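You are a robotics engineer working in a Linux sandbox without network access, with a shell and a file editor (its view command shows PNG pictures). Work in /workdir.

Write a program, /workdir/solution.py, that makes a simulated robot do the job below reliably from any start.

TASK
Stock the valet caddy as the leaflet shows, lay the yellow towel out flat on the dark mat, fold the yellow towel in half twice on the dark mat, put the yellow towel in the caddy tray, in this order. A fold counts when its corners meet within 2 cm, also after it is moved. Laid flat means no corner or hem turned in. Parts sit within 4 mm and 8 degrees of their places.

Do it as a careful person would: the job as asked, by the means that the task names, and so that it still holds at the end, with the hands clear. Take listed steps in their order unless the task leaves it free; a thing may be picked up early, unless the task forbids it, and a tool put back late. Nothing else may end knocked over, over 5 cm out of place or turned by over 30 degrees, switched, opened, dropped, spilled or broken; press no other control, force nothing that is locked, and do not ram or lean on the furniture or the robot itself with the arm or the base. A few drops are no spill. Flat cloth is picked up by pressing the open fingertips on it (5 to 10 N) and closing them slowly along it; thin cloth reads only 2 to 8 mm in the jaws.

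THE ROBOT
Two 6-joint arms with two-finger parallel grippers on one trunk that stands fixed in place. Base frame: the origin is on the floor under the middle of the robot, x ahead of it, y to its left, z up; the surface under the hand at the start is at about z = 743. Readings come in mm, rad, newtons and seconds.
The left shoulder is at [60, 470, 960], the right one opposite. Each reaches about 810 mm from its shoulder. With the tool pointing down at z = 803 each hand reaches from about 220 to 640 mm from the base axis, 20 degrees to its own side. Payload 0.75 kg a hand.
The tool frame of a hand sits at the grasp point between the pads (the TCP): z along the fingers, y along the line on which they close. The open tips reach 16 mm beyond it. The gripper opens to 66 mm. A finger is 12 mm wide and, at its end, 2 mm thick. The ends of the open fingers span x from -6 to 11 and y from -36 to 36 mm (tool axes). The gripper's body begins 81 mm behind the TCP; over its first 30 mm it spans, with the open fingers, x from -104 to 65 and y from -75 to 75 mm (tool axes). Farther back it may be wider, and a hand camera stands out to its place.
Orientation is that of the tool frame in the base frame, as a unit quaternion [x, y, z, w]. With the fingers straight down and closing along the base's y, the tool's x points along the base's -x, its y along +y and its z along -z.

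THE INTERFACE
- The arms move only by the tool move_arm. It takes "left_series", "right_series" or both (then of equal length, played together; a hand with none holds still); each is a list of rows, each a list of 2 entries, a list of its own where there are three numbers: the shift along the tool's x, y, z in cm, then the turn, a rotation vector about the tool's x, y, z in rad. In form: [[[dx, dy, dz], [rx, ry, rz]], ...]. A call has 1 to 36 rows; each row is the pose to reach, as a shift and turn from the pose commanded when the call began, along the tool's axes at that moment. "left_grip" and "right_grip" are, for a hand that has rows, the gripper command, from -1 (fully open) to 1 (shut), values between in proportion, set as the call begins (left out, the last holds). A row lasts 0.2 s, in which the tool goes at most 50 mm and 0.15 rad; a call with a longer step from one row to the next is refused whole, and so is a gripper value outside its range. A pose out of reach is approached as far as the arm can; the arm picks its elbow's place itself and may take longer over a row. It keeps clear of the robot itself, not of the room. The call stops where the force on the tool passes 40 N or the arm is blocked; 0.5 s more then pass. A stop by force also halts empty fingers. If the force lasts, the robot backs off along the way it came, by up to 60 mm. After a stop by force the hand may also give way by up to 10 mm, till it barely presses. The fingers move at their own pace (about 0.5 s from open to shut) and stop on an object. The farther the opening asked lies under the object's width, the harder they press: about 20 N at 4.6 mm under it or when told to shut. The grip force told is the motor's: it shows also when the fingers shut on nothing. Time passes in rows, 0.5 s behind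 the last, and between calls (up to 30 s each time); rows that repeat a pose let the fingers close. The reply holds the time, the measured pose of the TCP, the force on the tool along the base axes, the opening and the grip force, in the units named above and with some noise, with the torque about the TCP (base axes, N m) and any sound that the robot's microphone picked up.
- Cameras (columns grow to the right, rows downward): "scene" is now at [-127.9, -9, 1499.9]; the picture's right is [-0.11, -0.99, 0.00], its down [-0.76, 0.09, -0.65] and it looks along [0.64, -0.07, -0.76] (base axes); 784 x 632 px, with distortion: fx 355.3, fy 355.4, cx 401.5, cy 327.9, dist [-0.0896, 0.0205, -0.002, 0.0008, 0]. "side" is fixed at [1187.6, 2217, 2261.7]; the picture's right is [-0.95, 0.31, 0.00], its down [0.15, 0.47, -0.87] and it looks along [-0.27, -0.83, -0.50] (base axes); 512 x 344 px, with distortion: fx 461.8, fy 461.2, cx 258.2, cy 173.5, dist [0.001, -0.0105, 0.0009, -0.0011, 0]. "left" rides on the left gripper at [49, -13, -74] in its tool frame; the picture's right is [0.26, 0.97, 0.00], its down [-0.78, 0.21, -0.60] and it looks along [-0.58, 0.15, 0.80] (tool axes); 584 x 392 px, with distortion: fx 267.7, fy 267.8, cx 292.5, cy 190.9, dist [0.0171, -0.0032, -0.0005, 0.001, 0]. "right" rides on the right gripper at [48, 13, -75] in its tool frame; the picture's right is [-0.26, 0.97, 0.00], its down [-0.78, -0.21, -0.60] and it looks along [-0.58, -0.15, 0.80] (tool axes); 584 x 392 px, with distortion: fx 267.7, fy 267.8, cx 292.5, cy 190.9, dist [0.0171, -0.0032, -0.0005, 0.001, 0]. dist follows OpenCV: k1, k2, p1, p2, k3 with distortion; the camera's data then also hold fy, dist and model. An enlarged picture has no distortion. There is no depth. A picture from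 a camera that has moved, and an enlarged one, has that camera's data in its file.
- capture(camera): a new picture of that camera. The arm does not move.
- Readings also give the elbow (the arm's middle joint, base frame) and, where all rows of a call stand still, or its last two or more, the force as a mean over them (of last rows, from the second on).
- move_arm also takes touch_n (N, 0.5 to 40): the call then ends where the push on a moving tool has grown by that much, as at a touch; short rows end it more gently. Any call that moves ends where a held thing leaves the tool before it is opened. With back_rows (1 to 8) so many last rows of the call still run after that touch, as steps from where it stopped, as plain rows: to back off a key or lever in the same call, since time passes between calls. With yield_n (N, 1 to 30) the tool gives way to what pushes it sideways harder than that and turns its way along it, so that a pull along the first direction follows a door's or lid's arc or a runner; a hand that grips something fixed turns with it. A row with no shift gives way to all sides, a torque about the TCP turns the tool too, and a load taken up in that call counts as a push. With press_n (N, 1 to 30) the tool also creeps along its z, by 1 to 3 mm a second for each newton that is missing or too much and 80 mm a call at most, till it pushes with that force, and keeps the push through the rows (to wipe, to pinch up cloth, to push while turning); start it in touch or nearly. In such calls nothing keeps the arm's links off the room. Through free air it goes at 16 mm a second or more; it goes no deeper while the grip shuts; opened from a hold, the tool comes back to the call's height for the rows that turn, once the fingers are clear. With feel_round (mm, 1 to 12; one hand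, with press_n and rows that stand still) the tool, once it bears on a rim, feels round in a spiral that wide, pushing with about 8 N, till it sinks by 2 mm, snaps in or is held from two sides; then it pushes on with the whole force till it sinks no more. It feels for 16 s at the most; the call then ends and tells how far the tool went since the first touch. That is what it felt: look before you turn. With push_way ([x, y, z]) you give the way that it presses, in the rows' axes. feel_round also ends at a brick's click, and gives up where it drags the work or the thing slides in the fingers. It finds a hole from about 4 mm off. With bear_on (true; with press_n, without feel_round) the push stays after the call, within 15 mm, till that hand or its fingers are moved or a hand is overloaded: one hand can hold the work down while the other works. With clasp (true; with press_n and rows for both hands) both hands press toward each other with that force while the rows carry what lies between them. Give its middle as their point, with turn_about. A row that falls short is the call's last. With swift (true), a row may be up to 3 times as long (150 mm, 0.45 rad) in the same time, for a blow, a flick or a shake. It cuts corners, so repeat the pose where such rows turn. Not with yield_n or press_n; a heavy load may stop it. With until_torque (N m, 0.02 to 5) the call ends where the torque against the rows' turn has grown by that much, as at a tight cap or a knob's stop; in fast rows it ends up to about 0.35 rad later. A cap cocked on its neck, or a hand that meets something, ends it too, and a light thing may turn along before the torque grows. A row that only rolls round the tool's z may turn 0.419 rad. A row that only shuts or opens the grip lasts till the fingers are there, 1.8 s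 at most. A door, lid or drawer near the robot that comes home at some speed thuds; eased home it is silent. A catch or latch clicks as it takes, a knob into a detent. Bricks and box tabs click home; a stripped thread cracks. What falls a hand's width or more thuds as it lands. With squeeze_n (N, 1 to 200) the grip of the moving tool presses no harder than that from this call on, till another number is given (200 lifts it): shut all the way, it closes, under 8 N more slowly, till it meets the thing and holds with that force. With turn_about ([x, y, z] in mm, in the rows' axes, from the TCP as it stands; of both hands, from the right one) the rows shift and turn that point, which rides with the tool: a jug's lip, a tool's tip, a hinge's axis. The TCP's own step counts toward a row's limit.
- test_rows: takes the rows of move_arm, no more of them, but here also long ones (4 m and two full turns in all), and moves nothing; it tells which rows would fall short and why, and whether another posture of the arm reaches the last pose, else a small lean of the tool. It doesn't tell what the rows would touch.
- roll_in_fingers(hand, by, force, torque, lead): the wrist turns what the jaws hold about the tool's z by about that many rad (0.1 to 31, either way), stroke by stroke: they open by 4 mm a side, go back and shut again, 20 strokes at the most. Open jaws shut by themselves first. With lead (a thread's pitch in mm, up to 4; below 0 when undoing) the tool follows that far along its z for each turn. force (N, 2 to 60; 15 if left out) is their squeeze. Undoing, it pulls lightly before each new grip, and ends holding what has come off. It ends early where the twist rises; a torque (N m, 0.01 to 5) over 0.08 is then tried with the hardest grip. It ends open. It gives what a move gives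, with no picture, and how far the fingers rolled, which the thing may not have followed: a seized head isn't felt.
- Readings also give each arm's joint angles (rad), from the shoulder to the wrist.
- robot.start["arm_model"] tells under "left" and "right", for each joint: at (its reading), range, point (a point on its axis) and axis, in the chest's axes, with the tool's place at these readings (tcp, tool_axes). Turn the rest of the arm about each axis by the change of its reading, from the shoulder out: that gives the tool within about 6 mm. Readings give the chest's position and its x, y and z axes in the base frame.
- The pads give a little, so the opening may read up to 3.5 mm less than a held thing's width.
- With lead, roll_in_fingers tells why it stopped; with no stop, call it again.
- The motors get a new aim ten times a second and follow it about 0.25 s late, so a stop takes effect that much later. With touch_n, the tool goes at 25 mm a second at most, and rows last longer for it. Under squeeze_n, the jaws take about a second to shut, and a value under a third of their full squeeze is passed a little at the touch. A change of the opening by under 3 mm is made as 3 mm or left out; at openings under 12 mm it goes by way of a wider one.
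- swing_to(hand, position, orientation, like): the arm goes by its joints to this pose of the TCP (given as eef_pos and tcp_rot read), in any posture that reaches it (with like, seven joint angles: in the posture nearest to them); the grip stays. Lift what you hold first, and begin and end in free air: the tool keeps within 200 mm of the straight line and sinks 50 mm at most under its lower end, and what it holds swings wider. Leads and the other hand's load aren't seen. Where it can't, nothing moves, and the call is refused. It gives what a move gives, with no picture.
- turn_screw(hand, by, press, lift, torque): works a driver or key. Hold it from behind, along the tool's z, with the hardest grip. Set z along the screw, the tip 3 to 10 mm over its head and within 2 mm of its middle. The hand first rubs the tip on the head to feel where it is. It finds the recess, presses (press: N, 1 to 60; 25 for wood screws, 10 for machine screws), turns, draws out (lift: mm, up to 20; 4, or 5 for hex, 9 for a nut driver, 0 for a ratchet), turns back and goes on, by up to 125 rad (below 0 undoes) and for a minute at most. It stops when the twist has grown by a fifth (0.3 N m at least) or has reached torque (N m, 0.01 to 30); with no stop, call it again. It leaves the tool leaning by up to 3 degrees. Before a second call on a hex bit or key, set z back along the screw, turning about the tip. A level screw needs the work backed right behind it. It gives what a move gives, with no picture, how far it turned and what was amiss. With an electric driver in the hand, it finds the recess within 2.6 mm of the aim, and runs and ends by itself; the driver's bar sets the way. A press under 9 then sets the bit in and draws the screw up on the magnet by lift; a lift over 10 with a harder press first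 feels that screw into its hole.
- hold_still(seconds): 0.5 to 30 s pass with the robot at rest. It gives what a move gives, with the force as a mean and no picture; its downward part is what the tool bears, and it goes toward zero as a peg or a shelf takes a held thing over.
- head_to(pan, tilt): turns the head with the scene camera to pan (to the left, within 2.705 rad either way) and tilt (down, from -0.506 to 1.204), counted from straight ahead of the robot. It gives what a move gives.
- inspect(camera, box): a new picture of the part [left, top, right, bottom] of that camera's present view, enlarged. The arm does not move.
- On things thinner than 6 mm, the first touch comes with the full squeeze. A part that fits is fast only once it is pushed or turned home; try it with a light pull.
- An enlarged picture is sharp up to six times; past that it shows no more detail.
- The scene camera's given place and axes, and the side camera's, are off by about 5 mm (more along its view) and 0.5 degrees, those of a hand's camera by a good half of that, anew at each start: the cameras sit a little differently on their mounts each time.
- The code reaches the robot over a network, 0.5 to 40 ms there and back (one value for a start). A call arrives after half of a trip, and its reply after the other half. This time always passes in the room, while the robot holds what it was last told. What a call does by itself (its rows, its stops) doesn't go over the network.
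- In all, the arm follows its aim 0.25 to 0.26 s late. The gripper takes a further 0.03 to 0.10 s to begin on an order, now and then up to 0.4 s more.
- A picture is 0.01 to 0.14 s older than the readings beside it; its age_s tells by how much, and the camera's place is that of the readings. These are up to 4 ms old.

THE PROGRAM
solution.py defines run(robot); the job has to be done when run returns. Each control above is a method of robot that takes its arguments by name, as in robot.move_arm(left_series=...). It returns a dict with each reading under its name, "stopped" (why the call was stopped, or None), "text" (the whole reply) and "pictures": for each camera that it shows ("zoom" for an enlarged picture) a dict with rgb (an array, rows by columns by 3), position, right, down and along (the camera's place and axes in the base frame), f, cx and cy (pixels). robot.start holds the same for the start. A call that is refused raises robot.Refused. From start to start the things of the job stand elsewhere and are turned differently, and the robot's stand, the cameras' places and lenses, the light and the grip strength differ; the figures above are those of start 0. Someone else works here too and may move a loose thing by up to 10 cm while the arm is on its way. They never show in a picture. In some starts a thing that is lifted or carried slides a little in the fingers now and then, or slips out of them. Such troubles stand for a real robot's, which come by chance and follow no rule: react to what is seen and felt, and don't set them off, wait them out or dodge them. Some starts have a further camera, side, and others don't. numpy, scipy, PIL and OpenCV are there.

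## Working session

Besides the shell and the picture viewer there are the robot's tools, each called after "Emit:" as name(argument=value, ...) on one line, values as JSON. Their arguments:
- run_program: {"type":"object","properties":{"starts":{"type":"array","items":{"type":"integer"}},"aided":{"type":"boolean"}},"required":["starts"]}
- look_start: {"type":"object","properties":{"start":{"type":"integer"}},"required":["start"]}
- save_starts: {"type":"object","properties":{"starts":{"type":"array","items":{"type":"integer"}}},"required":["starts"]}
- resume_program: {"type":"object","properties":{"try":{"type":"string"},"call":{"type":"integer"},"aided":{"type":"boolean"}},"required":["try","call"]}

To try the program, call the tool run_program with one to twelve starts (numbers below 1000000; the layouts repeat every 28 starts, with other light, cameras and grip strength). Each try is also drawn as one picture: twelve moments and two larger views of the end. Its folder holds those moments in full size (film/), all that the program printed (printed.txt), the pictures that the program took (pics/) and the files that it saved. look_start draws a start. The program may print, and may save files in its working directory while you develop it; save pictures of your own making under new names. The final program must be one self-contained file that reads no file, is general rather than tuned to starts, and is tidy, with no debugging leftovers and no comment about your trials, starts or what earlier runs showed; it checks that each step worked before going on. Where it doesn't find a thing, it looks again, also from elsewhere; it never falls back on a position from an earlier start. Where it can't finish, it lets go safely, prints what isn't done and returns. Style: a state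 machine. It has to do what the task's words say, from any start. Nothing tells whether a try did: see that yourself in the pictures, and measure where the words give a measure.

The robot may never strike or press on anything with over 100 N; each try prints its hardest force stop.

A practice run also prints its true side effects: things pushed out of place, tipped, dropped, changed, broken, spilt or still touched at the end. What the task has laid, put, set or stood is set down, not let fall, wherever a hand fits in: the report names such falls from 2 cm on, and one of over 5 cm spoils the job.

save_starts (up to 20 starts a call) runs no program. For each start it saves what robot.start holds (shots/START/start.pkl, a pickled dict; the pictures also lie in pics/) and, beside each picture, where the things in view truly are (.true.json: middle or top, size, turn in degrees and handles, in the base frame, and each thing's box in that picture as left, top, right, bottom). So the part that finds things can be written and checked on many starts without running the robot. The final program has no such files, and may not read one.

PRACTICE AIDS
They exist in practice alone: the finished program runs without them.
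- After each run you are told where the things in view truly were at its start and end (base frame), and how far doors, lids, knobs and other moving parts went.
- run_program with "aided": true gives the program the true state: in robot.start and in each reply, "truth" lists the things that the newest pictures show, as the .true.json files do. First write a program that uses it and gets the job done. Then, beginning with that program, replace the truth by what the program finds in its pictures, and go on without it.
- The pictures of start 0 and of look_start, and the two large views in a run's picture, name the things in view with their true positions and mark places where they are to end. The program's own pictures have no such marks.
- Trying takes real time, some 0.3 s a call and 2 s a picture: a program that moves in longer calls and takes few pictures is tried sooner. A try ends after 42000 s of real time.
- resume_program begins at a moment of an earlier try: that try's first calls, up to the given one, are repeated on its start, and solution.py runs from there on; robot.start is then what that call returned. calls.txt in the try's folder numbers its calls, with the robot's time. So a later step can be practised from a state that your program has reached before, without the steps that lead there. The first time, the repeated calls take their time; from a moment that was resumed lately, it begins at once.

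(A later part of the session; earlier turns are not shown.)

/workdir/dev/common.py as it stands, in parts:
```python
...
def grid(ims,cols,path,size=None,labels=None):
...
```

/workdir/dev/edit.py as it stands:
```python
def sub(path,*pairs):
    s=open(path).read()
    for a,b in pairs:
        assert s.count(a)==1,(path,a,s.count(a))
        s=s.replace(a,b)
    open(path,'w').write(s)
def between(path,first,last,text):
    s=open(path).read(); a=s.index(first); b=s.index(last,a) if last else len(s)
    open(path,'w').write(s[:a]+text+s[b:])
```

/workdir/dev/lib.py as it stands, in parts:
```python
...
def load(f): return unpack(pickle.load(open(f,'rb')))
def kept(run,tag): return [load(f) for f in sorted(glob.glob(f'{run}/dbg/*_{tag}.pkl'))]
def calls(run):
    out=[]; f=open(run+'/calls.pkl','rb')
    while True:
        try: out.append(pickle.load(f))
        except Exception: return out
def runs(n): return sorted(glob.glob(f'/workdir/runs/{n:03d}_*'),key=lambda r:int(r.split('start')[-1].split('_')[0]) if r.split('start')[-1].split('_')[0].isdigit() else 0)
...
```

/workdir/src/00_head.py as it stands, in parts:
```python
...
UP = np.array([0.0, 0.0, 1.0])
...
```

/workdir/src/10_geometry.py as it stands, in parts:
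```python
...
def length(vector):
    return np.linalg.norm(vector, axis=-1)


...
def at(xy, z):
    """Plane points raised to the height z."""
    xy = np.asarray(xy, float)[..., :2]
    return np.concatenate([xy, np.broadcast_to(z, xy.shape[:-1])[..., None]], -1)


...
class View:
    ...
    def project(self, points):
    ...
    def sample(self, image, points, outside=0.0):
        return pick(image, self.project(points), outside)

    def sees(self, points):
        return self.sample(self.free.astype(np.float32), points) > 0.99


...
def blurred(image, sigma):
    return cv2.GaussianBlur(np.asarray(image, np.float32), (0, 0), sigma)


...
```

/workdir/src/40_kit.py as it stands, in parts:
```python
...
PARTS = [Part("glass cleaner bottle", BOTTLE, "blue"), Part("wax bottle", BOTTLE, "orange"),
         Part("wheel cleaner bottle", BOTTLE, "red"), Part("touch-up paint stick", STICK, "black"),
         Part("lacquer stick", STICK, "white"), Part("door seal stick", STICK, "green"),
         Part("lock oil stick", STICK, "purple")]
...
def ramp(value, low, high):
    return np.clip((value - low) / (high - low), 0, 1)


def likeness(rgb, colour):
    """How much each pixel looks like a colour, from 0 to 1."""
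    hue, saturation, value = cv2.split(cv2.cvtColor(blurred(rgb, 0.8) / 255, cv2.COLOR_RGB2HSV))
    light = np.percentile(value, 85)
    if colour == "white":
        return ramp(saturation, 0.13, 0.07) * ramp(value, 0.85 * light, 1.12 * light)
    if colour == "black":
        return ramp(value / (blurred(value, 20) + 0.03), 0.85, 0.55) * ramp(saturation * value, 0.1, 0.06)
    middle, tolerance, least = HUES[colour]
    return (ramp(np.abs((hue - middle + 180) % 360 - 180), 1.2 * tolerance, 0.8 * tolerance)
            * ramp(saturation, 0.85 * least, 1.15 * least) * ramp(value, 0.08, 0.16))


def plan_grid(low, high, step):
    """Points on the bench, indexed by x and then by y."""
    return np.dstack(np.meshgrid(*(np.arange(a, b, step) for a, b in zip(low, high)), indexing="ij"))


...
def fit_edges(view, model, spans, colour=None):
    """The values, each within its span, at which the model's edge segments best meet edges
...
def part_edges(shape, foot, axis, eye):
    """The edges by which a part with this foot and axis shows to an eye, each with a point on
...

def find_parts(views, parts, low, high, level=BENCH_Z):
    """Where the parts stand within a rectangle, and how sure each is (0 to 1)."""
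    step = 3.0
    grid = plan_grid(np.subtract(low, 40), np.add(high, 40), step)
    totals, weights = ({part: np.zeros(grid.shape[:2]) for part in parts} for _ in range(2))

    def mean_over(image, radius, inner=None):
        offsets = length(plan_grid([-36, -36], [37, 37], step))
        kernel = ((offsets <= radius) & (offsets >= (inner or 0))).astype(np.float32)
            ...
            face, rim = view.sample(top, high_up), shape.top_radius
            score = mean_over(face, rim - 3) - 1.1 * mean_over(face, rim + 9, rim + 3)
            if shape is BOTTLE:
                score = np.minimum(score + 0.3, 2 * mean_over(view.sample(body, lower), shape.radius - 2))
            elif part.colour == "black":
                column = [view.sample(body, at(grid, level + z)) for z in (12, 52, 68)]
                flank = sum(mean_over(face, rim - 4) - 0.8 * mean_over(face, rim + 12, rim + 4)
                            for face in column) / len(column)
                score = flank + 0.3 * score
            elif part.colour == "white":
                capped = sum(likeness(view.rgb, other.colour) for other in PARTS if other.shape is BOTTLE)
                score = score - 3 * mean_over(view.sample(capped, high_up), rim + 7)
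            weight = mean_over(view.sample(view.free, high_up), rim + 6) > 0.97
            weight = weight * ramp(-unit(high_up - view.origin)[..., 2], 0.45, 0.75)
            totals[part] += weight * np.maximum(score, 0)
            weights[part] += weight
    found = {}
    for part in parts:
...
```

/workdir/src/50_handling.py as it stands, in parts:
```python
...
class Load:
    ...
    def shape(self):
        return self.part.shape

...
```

```bash
cd /workdir && for s in 5 12; do grep -n "black\|TROUBLE" runs/019_start$s/log.txt | cut -c1-260 | head -14; python3 - <<E
import sys; sys.path.insert(0,'dev')
from lib import *
T=calls('runs/019_start$s')[0][3]['truth']
print([(t['name'][:10],t['centre']) for t in T if 'stick' in t['name'] or 'towel' in t['name']])
E
done; cd dev; python3 - <<'E'
from lib import *
ims=[];lab=[]
for s in (5,12):
    for k in kept(f'../runs/019_start{s}','hover'):
        if 'touch' in k['part'] or (s==12 and k['n']>390): ims.append(k['obj'].rgb); lab.append(f"{s} {k['n']}")
print(len(ims)); ims=ims[:3]+ims[-4:]+ims[4:6]; lab=lab[:3]+lab[-4:]+lab[4:6]
grid(ims,3,'/workdir/view/a.png',size=(500,336),labels=lab)
E
```

```text
15:[52 86s 111r] parts [blue,[462.6,307.1],1.01] [orange,[321.6,343.1],0.94] [red,[357.6,184.1],0.83] [black,[387.6,262.1],0.71] [white,[324.6,115.1],0.85] [green,[336.6,268.1],0.76] [purple,[384.6,121.1],0.80]
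27:[60 104s 133r] TROUBLE a part slipped out of the fingers
32:[73 122s 157r] parts [blue,[462.6,310.1],0.77] [orange,[324.6,343.1],0.65] [red,[354.6,184.1],0.99] [black,[387.6,268.1],0.71] [white,[324.6,115.1],0.86] [green,[339.6,268.1],0.76] [purple,[384.6,121.1],0.78]
233:[331 512s 721r] black seen 0.79 [3.0,-3.0] [0.75,-1.6,0.0]
245:[349 538s 758r] black seen 0.58 [-24.0,6.0] [-18.9,4.7,0.0]
247:[351 540s 761r] black seen 0.52 [-9.0,9.0] None
248:[351 540s 761r] TROUBLE the touch-up paint stick is not where it was
253:[365 571s 801r] parts [black,[387.6,412.1],0.58]
257:[367 578s 808r] black seen 0.64 [21.0,6.0] [24.6,9.7,0.0]
259:[369 580s 811r] black seen 0.71 [-21.0,0.0] [-22.1,2.0,0.0]
261:[371 582s 814r] black seen 0.67 [15.0,0.0] [13.7,0.4,0.0]
266:[376 590s 824r] TROUBLE a part is not in the fingers
271:[389 616s 858r] parts [black,[342.6,412.1],0.56]
275:[391 620s 864r] black seen 0.72 [-27.0,12.0] [-24.8,10.0,0.0]
[('touch-up p', [394.0, 265.0, 782.0]), ('lacquer st', [330.0, 115.0, 782.0]), ('door seal ', [343.0, 266.0, 782.0]), ('lock oil s', [389.0, 118.0, 782.0]), ('yellow tow', [602.0, 248.0, 759.0])]
13:[52 86s 113r] parts [blue,[252.6,251.9],0.90] [orange,[351.6,239.9],0.23] [red,[261.6,425.9],0.87] [black,[429.6,512.9],0.56] [white,[261.6,182.9],0.84] [green,[483.6,434.9],0.75] [purple,[318.6,308.9],0.77]
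14:[60 95s 126r] parts [blue,[252.6,251.9],1.05] [orange,[369.6,209.9],1.18] [red,[261.6,425.9],0.83] [black,[237.6,359.9],0.69] [white,[261.6,179.9],0.77] [green,[483.6,434.9],0.70] [purple,[321.6,308.9],0.77]
176:[272 416s 596r] black seen 0.82 [-3.0,0.0] [-5.4,0.8,0.0]
189:[291 445s 636r] black seen 0.56 [-42.0,-9.0] None
190:[291 445s 636r] TROUBLE the touch-up paint stick is not where it was
195:[304 464s 663r] parts [black,[288.6,-0.1],0.50] [green,[483.6,434.9],0.76]
200:[307 473s 673r] black seen 0.56 [-45.0,-12.0] None
201:[307 473s 673r] TROUBLE the touch-up paint stick is not where it was
206:[320 494s 700r] parts [black,[198.6,245.9],0.45] [green,[483.6,434.9],0.75]
210:[328 499s 707r] black seen 0.70 [-15.0,-66.0] None
211:[328 499s 707r] TROUBLE the touch-up paint stick is not where it was
216:[341 520s 735r] parts [black,[468.6,515.9],0.52] [green,[483.6,434.9],0.76]
244:[373 574s 811r] TROUBLE the caddy is not where it was
253:[396 617s 870r] parts [black,[429.6,512.9],0.56] [green,[318.6,50.9],0.65]
[('touch-up p', [235.0, 361.0, 782.0]), ('lacquer st', [261.0, 180.0, 782.0]), ('door seal ', [488.0, 434.0, 782.0]), ('lock oil s', [323.0, 308.0, 782.0]), ('yellow tow', [526.0, 283.0, 758.0])]
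17
```

View /workdir/view/a.png

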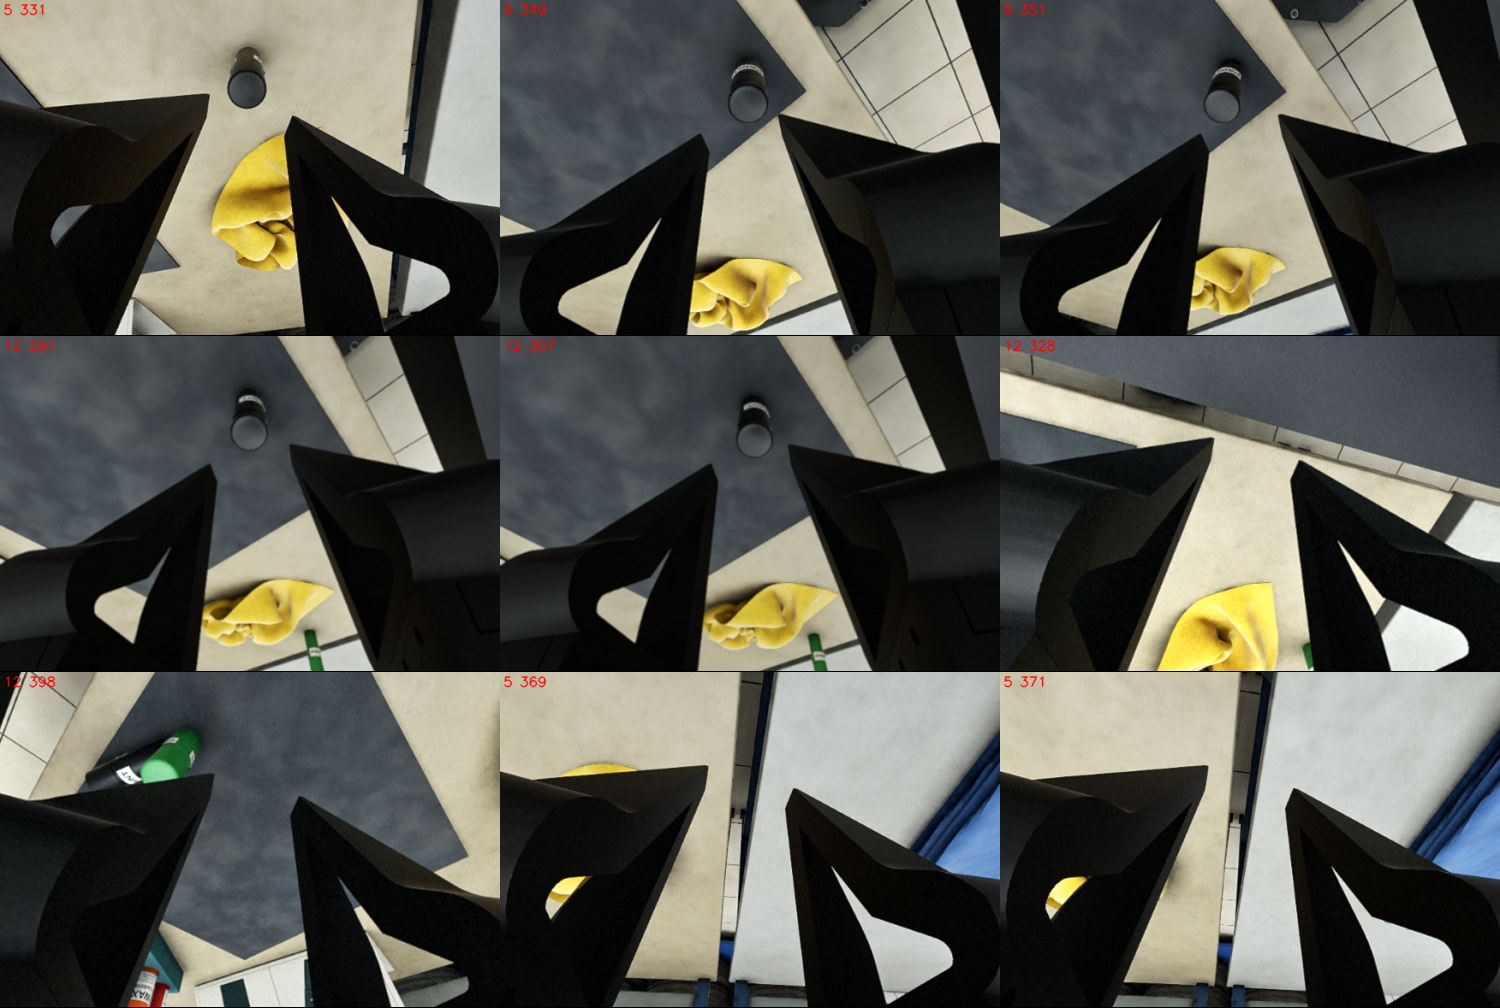

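```bash
cd /workdir && grep -H "slip\|left the\|thud" runs/01[5-9]_*/log.txt | cut -c1-250 | head -20; sed -n 16,31p runs/019_start5/log.txt | cut -c1-200; cd dev; python3 - <<'E'
from lib import *
R=[]
for s in list(range(28)):
    T={}
    for f in glob.glob(f'/workdir/shots/{s}/pics/*.true.json')+glob.glob(f'/workdir/shots/{s}/*.true.json'):
        d=json.load(open(f)); d=d if isinstance(d,list) else d.get('things',d)
        for t in d: T[t['name']]=t
    m=[t for n,t in T.items() if 'mat' in n]
    if s==0: print(list(T), m)
    if not m: continue
    c=np.array(m[0]['centre'][:2])
    for p in PARTS:
        if p.name in T: R.append(np.r_[np.array(T[p.name]['centre'][:2])-c,T[p.name]['centre'][:2]])
R=np.array(R); print(len(R),R.min(0),R.max(0))
E
```

```text
runs/016_start11/log.txt:[397 615s 860r]    ! move_arm stopped in row 3 (right hand): the held thing left the tool; the commanded pose is now the measured one
runs/019_start5/log.txt:[60 104s 133r]    ! move_arm stopped in row 5 (left hand): the held thing left the tool; the commanded pose is now the measured one
runs/019_start5/log.txt:[60 104s 133r] TROUBLE a part slipped out of the fingers
[52 86s 111r] == NEXT_PART
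[52 86s 111r] == HAND_OVER
[52 86s 111r]   grip gap 27.36 pitch 0.00 roll -0.39
[54 94s 120r] red seen 0.86 [-6.0,3.0] [-2.8,-2.39,0.0]
[55 96s 121r]   settle [-0.36,-0.33] -2.23 5.85
[56 99s 125r]   settle [0.12,0.58] 3.28 5.43
[57 100s 127r]   shut 39.80 [0.8,0.2,79.1] [-6.5,-1.1,-1000.0]
[59 102s 130r]   held [-0.8,-0.21,0.18,-0.06] 0 0.40
[59 102s 130r]   grip gap 57.59 pitch 0.01 roll -0.00
[59 102s 130r]   carry at 848.00
[60 104s 133r]    ! move_arm stopped in row 5 (left hand): the held thing left the tool; the commanded pose is now the measured one
[60 104s 133r] TROUBLE a part slipped out of the fingers
[60 104s 133r] == FIND_CADDY
[62 108s 139r] caddy 0.59 [527.7,-584.4]
[64 110s 142r] caddy contrast 0.45
[65 114s 146r] == FIND_PARTS
['valet caddy', 'glass cleaner bottle', 'wax bottle', 'wheel cleaner bottle', 'touch-up paint stick', 'lacquer stick', 'door seal stick', 'lock oil stick', 'yellow towel', 'dark mat', 'caddy tray'] [{'name': 'dark mat', 'top': [485.0, -110.0, 743.0], 'size': [416.0, 396.0], 'yaw': -90.0}]Traceback (most recent call last):
  File "<stdin>", line 11, in <module>
KeyError: 'centre'
```

```bash
cd /workdir && grep -n -B12 -A25 "left the tool" runs/016_start11/log.txt | grep -v settle | cut -c1-200; cd dev; python3 - <<'E'
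from lib import *
R=[]
for s in list(range(28)):
    T={}
    for f in glob.glob(f'/workdir/shots/{s}/pics/*.true.json')+glob.glob(f'/workdir/shots/{s}/*.true.json'):
        d=json.load(open(f)); d=d if isinstance(d,list) else d.get('things',d)
        for t in d: T[t['name']]=t
    m=[t for n,t in T.items() if 'mat' in n]
    if not m: continue
    c=np.array(m[0]['top'][:2])
    for p in PARTS:
        if p.name in T: R.append(np.r_[np.array(T[p.name]['centre'][:2])-c,T[p.name]['centre'][:2]])
R=np.array(R); print(len(R),R.min(0),R.max(0))
cs=calls('../runs/019_start5')
for c in cs[58:61]: print(c[0],c[1],c[3]['time'],c[3]['left_eef_pos'],c[3]['left_width'],c[3]['left_grip_force'])
E
```

```text
276-[385 598s 836r] caddy contrast 0.59
277-[385 598s 836r]   caddy moved [0.74,0.49] 6.00
280-[389 604s 844r]   enter False [0.6,0.9,-9.4] [0.9,0.6,2.9]
281-[390 605s 846r]   sink True [2.9,1.1,-17.2] [0.2,-0.5,2.6]
282-[391 606s 848r]   sink True [4.2,1.1,-17.4] [-0.4,0.6,2.5]
283-[392 607s 850r]   sink True [4.1,1.0,-17.5] [-1.3,-0.7,2.9]
284-[394 609s 853r]   held [4.9,-3.55,0.0,-2.21] 18 0.50 [0.40,0.45,0.40,0.45,0.50,0.43,0.45]
285-[394 609s 853r] caddy contrast 0.58
286-[394 609s 853r]   caddy moved [-0.13,-0.14] -0.54
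288:[397 615s 860r]    ! move_arm stopped in row 3 (right hand): the held thing left the tool; the commanded pose is now the measured one
289-[397 615s 860r]   enter True [0.6,-0.2,-8.2] [1.5,0.9,1.1]
290-[398 617s 862r]   sink False [-0.6,-1.1,-32.1] [1.4,-0.4,3.9]
291-[403 621s 867r] RESULT black [-35.8,120.3] 792.00 90 [420.00,-424.00,760.00]
292-[403 621s 867r] == NEXT_PART
293-[403 621s 867r] == CHECK_STOCK
294-[405 624s 870r] caddy 0.49 [414.7,-425.0]
295-[407 626s 873r] caddy contrast 0.34
296-[408 629s 876r] end
196 [-202.  224.  192.  115.] [120. 533. 555. 562.]
58 move_arm 101.5 [357.2, 177.4, 844.1] 39.8 24.3Traceback (most recent call last):
  File "<stdin>", line 15, in <module>
KeyError: 'time'
```

```bash
cd /workdir/dev && python3 - <<'E'
from edit import *
sub('../src/40_kit.py',
('''    if colour == "black":
        return ramp(value / (blurred(value, 20) + 0.03), 0.85, 0.55) * ramp(saturation * value, 0.1, 0.06)
''','''    if colour == "black":
        around = cv2.morphologyEx(value, cv2.MORPH_CLOSE, np.ones((45, 45)))
        return ramp(value / (around + 0.02), 0.8, 0.55) * ramp(saturation * value, 0.1, 0.06)
'''))
E
cat > t_black.py <<'E'
from lib import *
import lib
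part=PARTS[3]
for n in (15,16,18,19):
  for r in runs(n):
    out=[]
    for k in kept(r,'hover'):
        if k['part']!=part.name: continue
        v=k['obj']; foot=k['foot']
        xy,sure=find_parts([v],[part],foot[:2]-110,foot[:2]+110)[part]
        f=at(xy,foot[2]); sh,c=fit_edges(v,lambda s:part_edges(part.shape,f+at(s,0.),UP,v.origin),[18,18],part.colour)
        out.append('%d:%s%.2f/%.2f'%(k['n'],np.round(xy+sh-foot[:2]).astype(int).tolist(),sure,c))
    its=[]
    for k in kept(r,'items'):
        vs=k['obj']; xy,sure=find_parts(vs,[part],[190,-100],[600,600])[part]
        t=k['truth'].get(part.name)
        its.append('%s%.2f'%(np.round(xy-t['centre'][:2]).astype(int).tolist() if t else xy,sure))
    print(r[-11:],' '.join(out).replace(', ',','),'|',' '.join(its[:5]).replace(', ',','))
E
python3 t_black.py
```

```text
/015_start3  | 
/016_start3 183:[-2,-2]0.82/0.67 203:[-5,-8]0.62/0.21 | [3,0]0.93 [-284,719]0.56 [-296,956]0.63 [49,551]0.58
/016_start5  | [-4,3]0.88 [-7,0]0.95 [-7,3]0.92 [-7,3]0.94
/016_start8 394:[3,4]0.80/0.65 412:[1,-2]0.70/0.35 | [-3,0]0.92 [-6,0]0.85
016_start11 343:[0,5]0.79/0.69 361:[-3,-2]0.62/0.19 | [-4,0]0.88
016_start12  | 
016_start13 264:[2,-2]0.78/0.66 283:[3,1]0.57/0.42 | [-3,-3]0.76 [-3,0]0.66
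/018_start0  | 
/018_start1  | 
/018_start2  | 
/018_start6  | 
/018_start8  | 
/018_start9  | 
/019_start0  | [-1,14]0.79 [-7,335]0.63 [-1,14]0.71 [-7,-7]0.69 [-1,14]0.76
/019_start1  | [-5,9]0.82 [-5,9]0.82 [-5,6]0.81 [-5,6]0.81 [-5,9]0.73
/019_start3 189:[2,-2]0.80/0.70 209:[-2,-2]0.64/0.25 | [3,0]0.90 [-283,720]0.57
/019_start5 331:[1,-2]0.80/0.67 349:[-19,5]0.57/0.25 351:[-2,6]0.56/0.17 367:[-25,10]0.68/0.33 369:[-19,3]0.71/0.27 371:[-29,-1]0.73/0.34 391:[-25,10]0.74/0.36 393:[-26,1]0.77/0.34 395:[-26,2]0.77/0.31 414:[-31,10]0.69/0.35 416:[-25,2]0.74/0.25 418:[-22,-1]0.72/0.29 | [-4,3]0.83 [-7,3]0.90 [74,413]0.58 [29,410]0.53 [209,413]0.54
/019_start6 298:[-3,5]0.82/0.69 316:[1,1]0.73/0.40 | [-1,5]0.91 [-1,2]0.89 [-1,2]0.90 [-251,553]0.62 [-341,907]0.63
019_start12 272:[-5,1]0.82/0.67 291:[1,1]0.56/0.40 307:[-3,2]0.57/0.41 328:[-8,-67]0.70/0.15 | [-1,3]0.77 [-1,0]0.79 [29,510]0.52 [-7,150]0.57 [182,513]0.53
```

```bash
cd /workdir/dev && cat > t_black2.py <<'E'
from lib import *
part=PARTS[3]
def roundness(view,grid,z,radius):
    low=grid[0,0]; fine=plan_grid(low,grid[-1,-1]+1,1.0)
    light=np.log(view.sample(blurred(view.rgb.mean(2),0.7),at(fine,z))+12)
    gx,gy=np.gradient(blurred(light,0.8)); g=(gx+1j*gy); s=np.tanh(np.abs(g)/0.04)*(g/(np.abs(g)+1e-6))**2*view.sees(at(fine,z))
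    off=plan_grid([-16,-16],[17,17],1.0); o=off[...,0]+1j*off[...,1]
    k=np.exp(-((np.abs(o)-radius)/1.2)**2); k=k/k.sum()*(o/(np.abs(o)+1e-6))**2
    r=cv2.filter2D(s.real.astype(np.float32),-1,k.real.astype(np.float32))+cv2.filter2D(s.imag.astype(np.float32),-1,k.imag.astype(np.float32))
    return ndimage.maximum_filter(r,3)[::3,::3]
ims=[];lab=[]
for n in (16,19):
  for r in runs(n):
    out=[]
    for k in kept(r,'hover'):
        if k['part']!=part.name: continue
        v=k['obj']; foot=k['foot']; g=plan_grid(foot[:2]-150,foot[:2]+150,3.)
        R=roundness(v,g,foot[2]+85,12); i=np.unravel_index(R.argmax(),R.shape)
        R2=R*(length(g-g[i])>20)
        out.append('%d:%s%.2f/%.2f'%(k['n'],np.round(g[i]-foot[:2]).astype(int).tolist(),R.max(),R2.max()))
    its=[]
    for k in kept(r,'items')[:2]:
        t=k['truth'].get(part.name)
        if not t: continue
        g=plan_grid(np.array(t['centre'][:2])-150,np.array(t['centre'][:2])+150,3.)
        for v in k['obj'][-4:]:
            R=roundness(v,g,825,12); its.append('%.2f/%.2f'%(R[46:55,46:55].max(),np.percentile(R,99.5)))
    print(r[-11:],' '.join(out).replace(', ',','),'|',' '.join(its[:8]).replace(', ',','))
E
python3 t_black2.py
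```

```text
/016_start3 183:[0,-3]0.82/0.65 203:[0,0]0.73/0.41 | 0.81/0.46 0.50/0.41 0.00/0.23 0.70/0.37 0.00/0.00 0.00/0.00 0.00/0.00 0.00/0.10
/016_start5  | 0.83/0.49 0.66/0.51 0.33/0.32 0.84/0.47 0.84/0.44 0.83/0.50 0.68/0.48 0.85/0.36
/016_start8 394:[6,3]0.83/0.39 412:[0,-3]0.70/0.52 | 0.41/0.48 0.81/0.50 0.83/0.38 0.60/0.47 0.60/0.45 0.82/0.48 0.82/0.43 0.00/0.35
016_start11 343:[0,6]0.83/0.43 361:[3,0]0.75/0.43 | 0.59/0.42 0.80/0.50 0.81/0.36 0.81/0.30
016_start12  | 
016_start13 264:[3,-3]0.81/0.77 283:[3,0]0.74/0.52 | 0.83/0.44 0.84/0.45 0.00/0.24 0.20/0.38 0.23/0.40 0.81/0.45 0.75/0.48 0.00/0.25
/019_start0  | 0.64/0.42 0.00/0.27 0.00/0.04 0.08/0.35 0.25/0.34 0.34/0.37 0.57/0.45 0.55/0.32
/019_start1  | 0.81/0.48 0.65/0.42 0.00/0.14 0.00/0.23 0.82/0.45 0.64/0.42 0.26/0.47 0.00/0.35
/019_start3 189:[3,-3]0.81/0.59 209:[0,0]0.72/0.40 | 0.83/0.47 0.63/0.42 0.00/0.23 0.71/0.38 0.00/0.00 0.00/0.00 0.00/0.00 0.00/0.00
/019_start5 331:[3,-3]0.82/0.42 349:[0,0]0.73/0.39 351:[18,-6]0.76/0.43 367:[-27,-12]0.28/0.26 369:[-24,-21]0.29/0.29 371:[-33,21]0.28/0.27 391:[-30,-12]0.29/0.25 393:[48,3]0.31/0.31 395:[-30,0]0.41/0.28 414:[-33,27]0.28/0.27 416:[-24,-21]0.28/0.27 418:[138,0]0.30/0.29 | 0.83/0.50 0.71/0.51 0.32/0.32 0.85/0.47 0.59/0.42 0.82/0.51 0.67/0.49 0.85/0.37
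/019_start6 298:[-3,6]0.83/0.78 316:[3,0]0.72/0.45 | 0.83/0.45 0.00/0.34 0.74/0.39 0.68/0.42 0.84/0.39 0.00/0.30 0.22/0.36 0.42/0.36
019_start12 272:[-3,0]0.81/0.45 291:[0,0]0.69/0.53 307:[-3,3]0.71/0.50 328:[0,-129]0.41/0.33 | 0.82/0.42 0.81/0.43 0.00/0.13 0.00/0.32 0.77/0.47 0.79/0.51 0.82/0.48 0.00/0.33
```

```bash
cd /workdir/dev && python3 - <<'E'
from edit import *
sub('../src/40_kit.py',
('''def find_parts(views,''','''def roundness(view, grid, z, radius):
    """How well a level circle about each point of a grid shows as an edge, from 0 to 1."""
    step = round(grid[1, 0, 0] - grid[0, 0, 0])
    points = at(plan_grid(grid[0, 0], grid[-1, -1] + 0.5, 1.0), z)
    slope = np.gradient(blurred(np.log(view.sample(blurred(view.rgb.mean(2), 0.7), points) + 12), 0.8))
    strength = np.tanh(np.hypot(*slope) / 0.04) * view.sees(points)
    offsets = plan_grid([-16, -16], [17, 17], 1.0)
    band = np.exp(-((length(offsets) - radius) / 1.2) ** 2)
    slope_angle, band_angle = np.arctan2(*slope), np.arctan2(offsets[..., 0], offsets[..., 1])
    match = sum(cv2.filter2D(strength * wave(2 * slope_angle), -1, band * wave(2 * band_angle) / band.sum())
                for wave in (np.cos, np.sin))
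    return ndimage.maximum_filter(match, step)[::step, ::step]


def find_parts(views,'''),
('''                score = flank + 0.3 * score
''','''                score = ramp(flank, 0.0, 0.3) * 1.8 * (roundness(view, grid, level + shape.height, rim) - 0.3)
'''))
E
cat > t_hover.py <<'E'
from lib import *
from collections import defaultdict
S=defaultdict(list)
for n in map(int,sys.argv[1].split(',')):
  for r in runs(n):
    for k in kept(r,'hover'):
        part=[p for p in PARTS if p.name==k['part']][0]
        v=k['obj']; foot=k['foot']
        xy,sure=find_parts([v],[part],foot[:2]-110,foot[:2]+110,foot[2])[part]
        f=at(xy,foot[2]); sh,c=fit_edges(v,lambda s:part_edges(part.shape,f+at(s,0.),UP,v.origin),[8,8],part.colour)
        sh2,c2=fit_edges(v,lambda s:part_edges(part.shape,f+at(s,0.),UP,v.origin),[18,18],part.colour)
        S[part.colour].append((sure,length(sh),c,length(sh2),c2,foot[2]))
for c,a in S.items():
    a=np.array(a); print(c,len(a),'min',a.min(0),'p10',np.percentile(a,10,axis=0)[[0,2]],'max',a.max(0))
print(np.array(S['black']).T)
E
python3 t_hover.py 16,19; python3 t_black.py | cut -d'|' -f2 | grep '\['
```

```text
orange 22 min [  0.77   2.29   0.38   2.25   0.38 740.  ] p10 [0.81 0.39] max [  0.96   6.22   0.66   6.35   0.66 743.  ]
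blue 23 min [  0.73   1.38   0.35   1.28   0.35 740.  ] p10 [0.75 0.36] max [  0.94   6.36   0.61   6.43   0.61 743.  ]
red 25 min [  0.31   1.73   0.36   1.73   0.35 740.  ] p10 [0.32 0.39] max [  0.94   6.35   0.64   6.27   0.64 743.  ]
black 28 min [  0.   0.   0.   0.   0. 740.] p10 [0. 0.] max [  0.74   7.71   0.7   11.99   0.7  743.  ]
white 22 min [  0.59   0.3    0.36   0.37   0.36 740.  ] p10 [0.6  0.43] max [  0.76   3.46   0.72   3.55   0.72 743.  ]
purple 14 min [  0.63   0.09   0.43   0.07   0.43 740.  ] p10 [0.63 0.44] max [  0.74   4.07   0.57   3.96   0.56 743.  ]
green 15 min [  0.5    0.85   0.15   0.86   0.15 740.  ] p10 [0.6  0.44] max [  0.74   6.53   0.61   7.17   0.6  743.  ]
[[  0.72   0.59   0.73   0.56   0.74   0.62   0.7    0.61   0.71   0.58   0.72   0.39   0.32   0.     0.     0.     0.     0.01   0.     0.     0.     0.     0.73   0.58   0.7    0.54   0.57   0.  ]
 [  1.67   1.96   3.16   1.55   1.4    2.69   0.94   1.     1.93   0.65   2.67   3.89   3.07   0.     0.     0.     0.     1.18   0.     0.     0.     0.     1.52   2.39   2.43   1.4    0.82   7.71]
 [  0.67   0.46   0.65   0.35   0.69   0.4    0.66   0.43   0.7    0.43   0.66   0.36   0.34   0.     0.     0.     0.     0.36   0.     0.     0.     0.     0.69   0.4    0.67   0.4    0.41   0.07]
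 [  1.64   1.93   3.16   1.36   1.35   2.6    0.68   1.1    1.86   0.67   2.65   4.08   3.54   0.     0.     0.     0.     0.78   0.     0.     0.     0.     1.51   2.24   2.5    1.17   0.74  11.99]
 [  0.67   0.45   0.65   0.35   0.69   0.4    0.66   0.42   0.7    0.43   0.67   0.35   0.34   0.     0.     0.     0.     0.36   0.     0.     0.     0.     0.69   0.4    0.67   0.4    0.41   0.08]
 [740.   743.   740.   743.   740.   743.   740.   743.   740.   743.   740.   743.   743.   740.   740.   740.   740.   740.   740.   740.   740.   740.   740.   743.   740.   743.   743.   740.  ]]
 [3,0]0.71 [-74,758]0.32 [-209,902]0.27 [-215,902]0.24
 [-4,3]0.83 [-4,0]0.82 [-4,0]0.73 [-4,0]0.85
 [-3,0]0.81 [-3,0]0.72
 [-4,0]0.74
 [-3,-3]0.84 [-3,-3]0.76
 [-1,2]0.46 [-1,329]0.59 [-1,23]0.28 [-1,2]0.68 [2,329]0.56
 [-8,3]0.66 [-8,3]0.66 [-8,3]0.73 [-8,3]0.73 [-8,3]0.48
 [3,0]0.74 [-85,906]0.15
 [-4,3]0.84 [-4,0]0.78 [-7,-1]0.77 [-7,2]0.54 [-7,-1]0.58
 [-1,2]0.74 [-1,2]0.75 [-1,2]0.87 [-197,910]0.52 [-296,619]0.14
 [-1,0]0.81 [-1,0]0.84 [-1,-3]0.55 [-61,90]0.23 [-4,0]0.42
```

```bash
cd /workdir/dev && cat > /tmp/t.py <<'E'
from lib import *
ims=[];lab=[]
for n in (16,19):
  for r in runs(n):
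    for k in kept(r,'hover'):
        part=[p for p in PARTS if p.name==k['part']][0]
        if part.colour!='red': continue
        v=k['obj']; foot=k['foot']
        xy,sure=find_parts([v],[part],foot[:2]-110,foot[:2]+110,foot[2])[part]
        if sure<0.5: ims.append(v.rgb); lab.append(f"{r[-7:]} {k['n']} {sure:.2f} {foot[2]}")
ims=ims[:2]; lab=lab[:2]
ks=kept('../runs/019_start0','items')
print([(len(k['obj']),k['n'],k['truth'][PARTS[3].name]['centre']) for k in ks])
for v in ks[0]['obj']+ks[1]['obj'][-3:]:
    im=v.rgb.copy(); t=np.array(ks[0]['truth'][PARTS[3].name]['centre'])
    for p in (t+[0,0,43],t+[0,329,43]): cv2.circle(im,tuple(v.project(p).astype(int).clip(-999,999).tolist()),20,(255,0,255),1)
    ims.append(im); lab.append('%.2f'%find_parts([v],[PARTS[3]],t[:2]-5,t[:2]+5)[PARTS[3]][1])
grid(ims,3,'/workdir/view/a.png',size=(500,336),labels=lab)
E
PYTHONPATH=. python3 /tmp/t.py
```

```text
Traceback (most recent call last):
  File "/tmp/t.py", line 1, in <module>
    from lib import *
  File "/workdir/dev/lib.py", line 3, in <module>
    import numpy as np, cv2
ModuleNotFoundError: No module named 'cv2'
```

View /workdir/view/a.png

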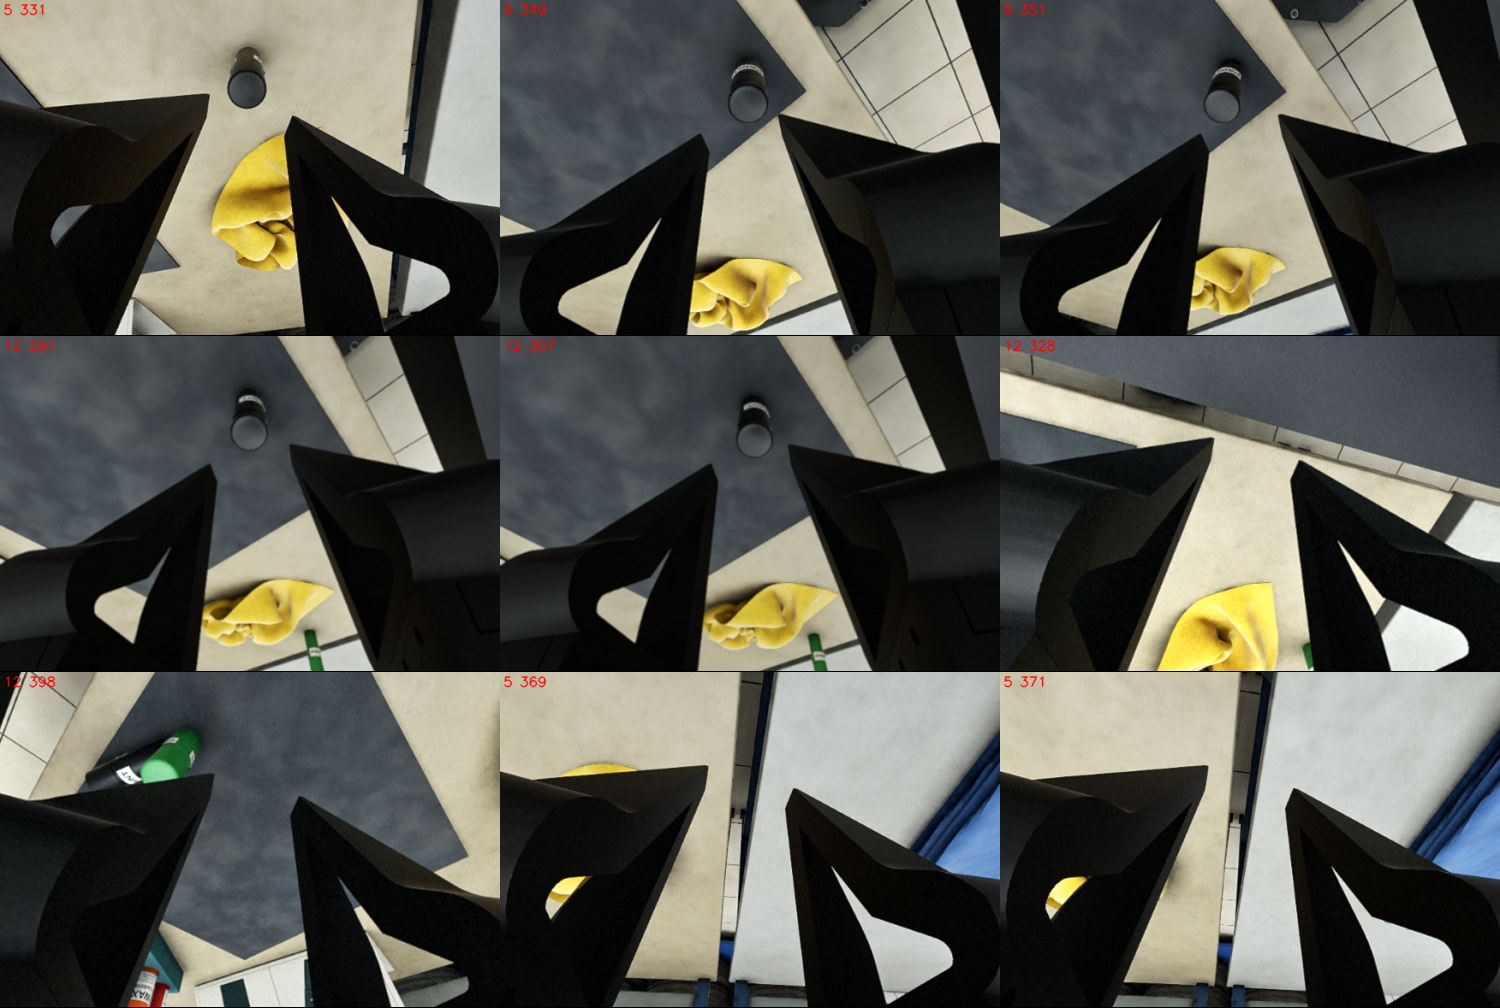

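```bash
cd /workdir/dev && cp /tmp/t.py t.py && python3 t.py && echo ok
```

```text
[(4, 52, [352.0, 128.0, 782.0]), (4, 148, [352.0, 128.0, 782.0]), (4, 182, [352.0, 128.0, 782.0]), (8, 192, [352.0, 128.0, 782.0]), (4, 226, [352.0, 128.0, 782.0]), (4, 260, [352.0, 128.0, 782.0])]
ok
```

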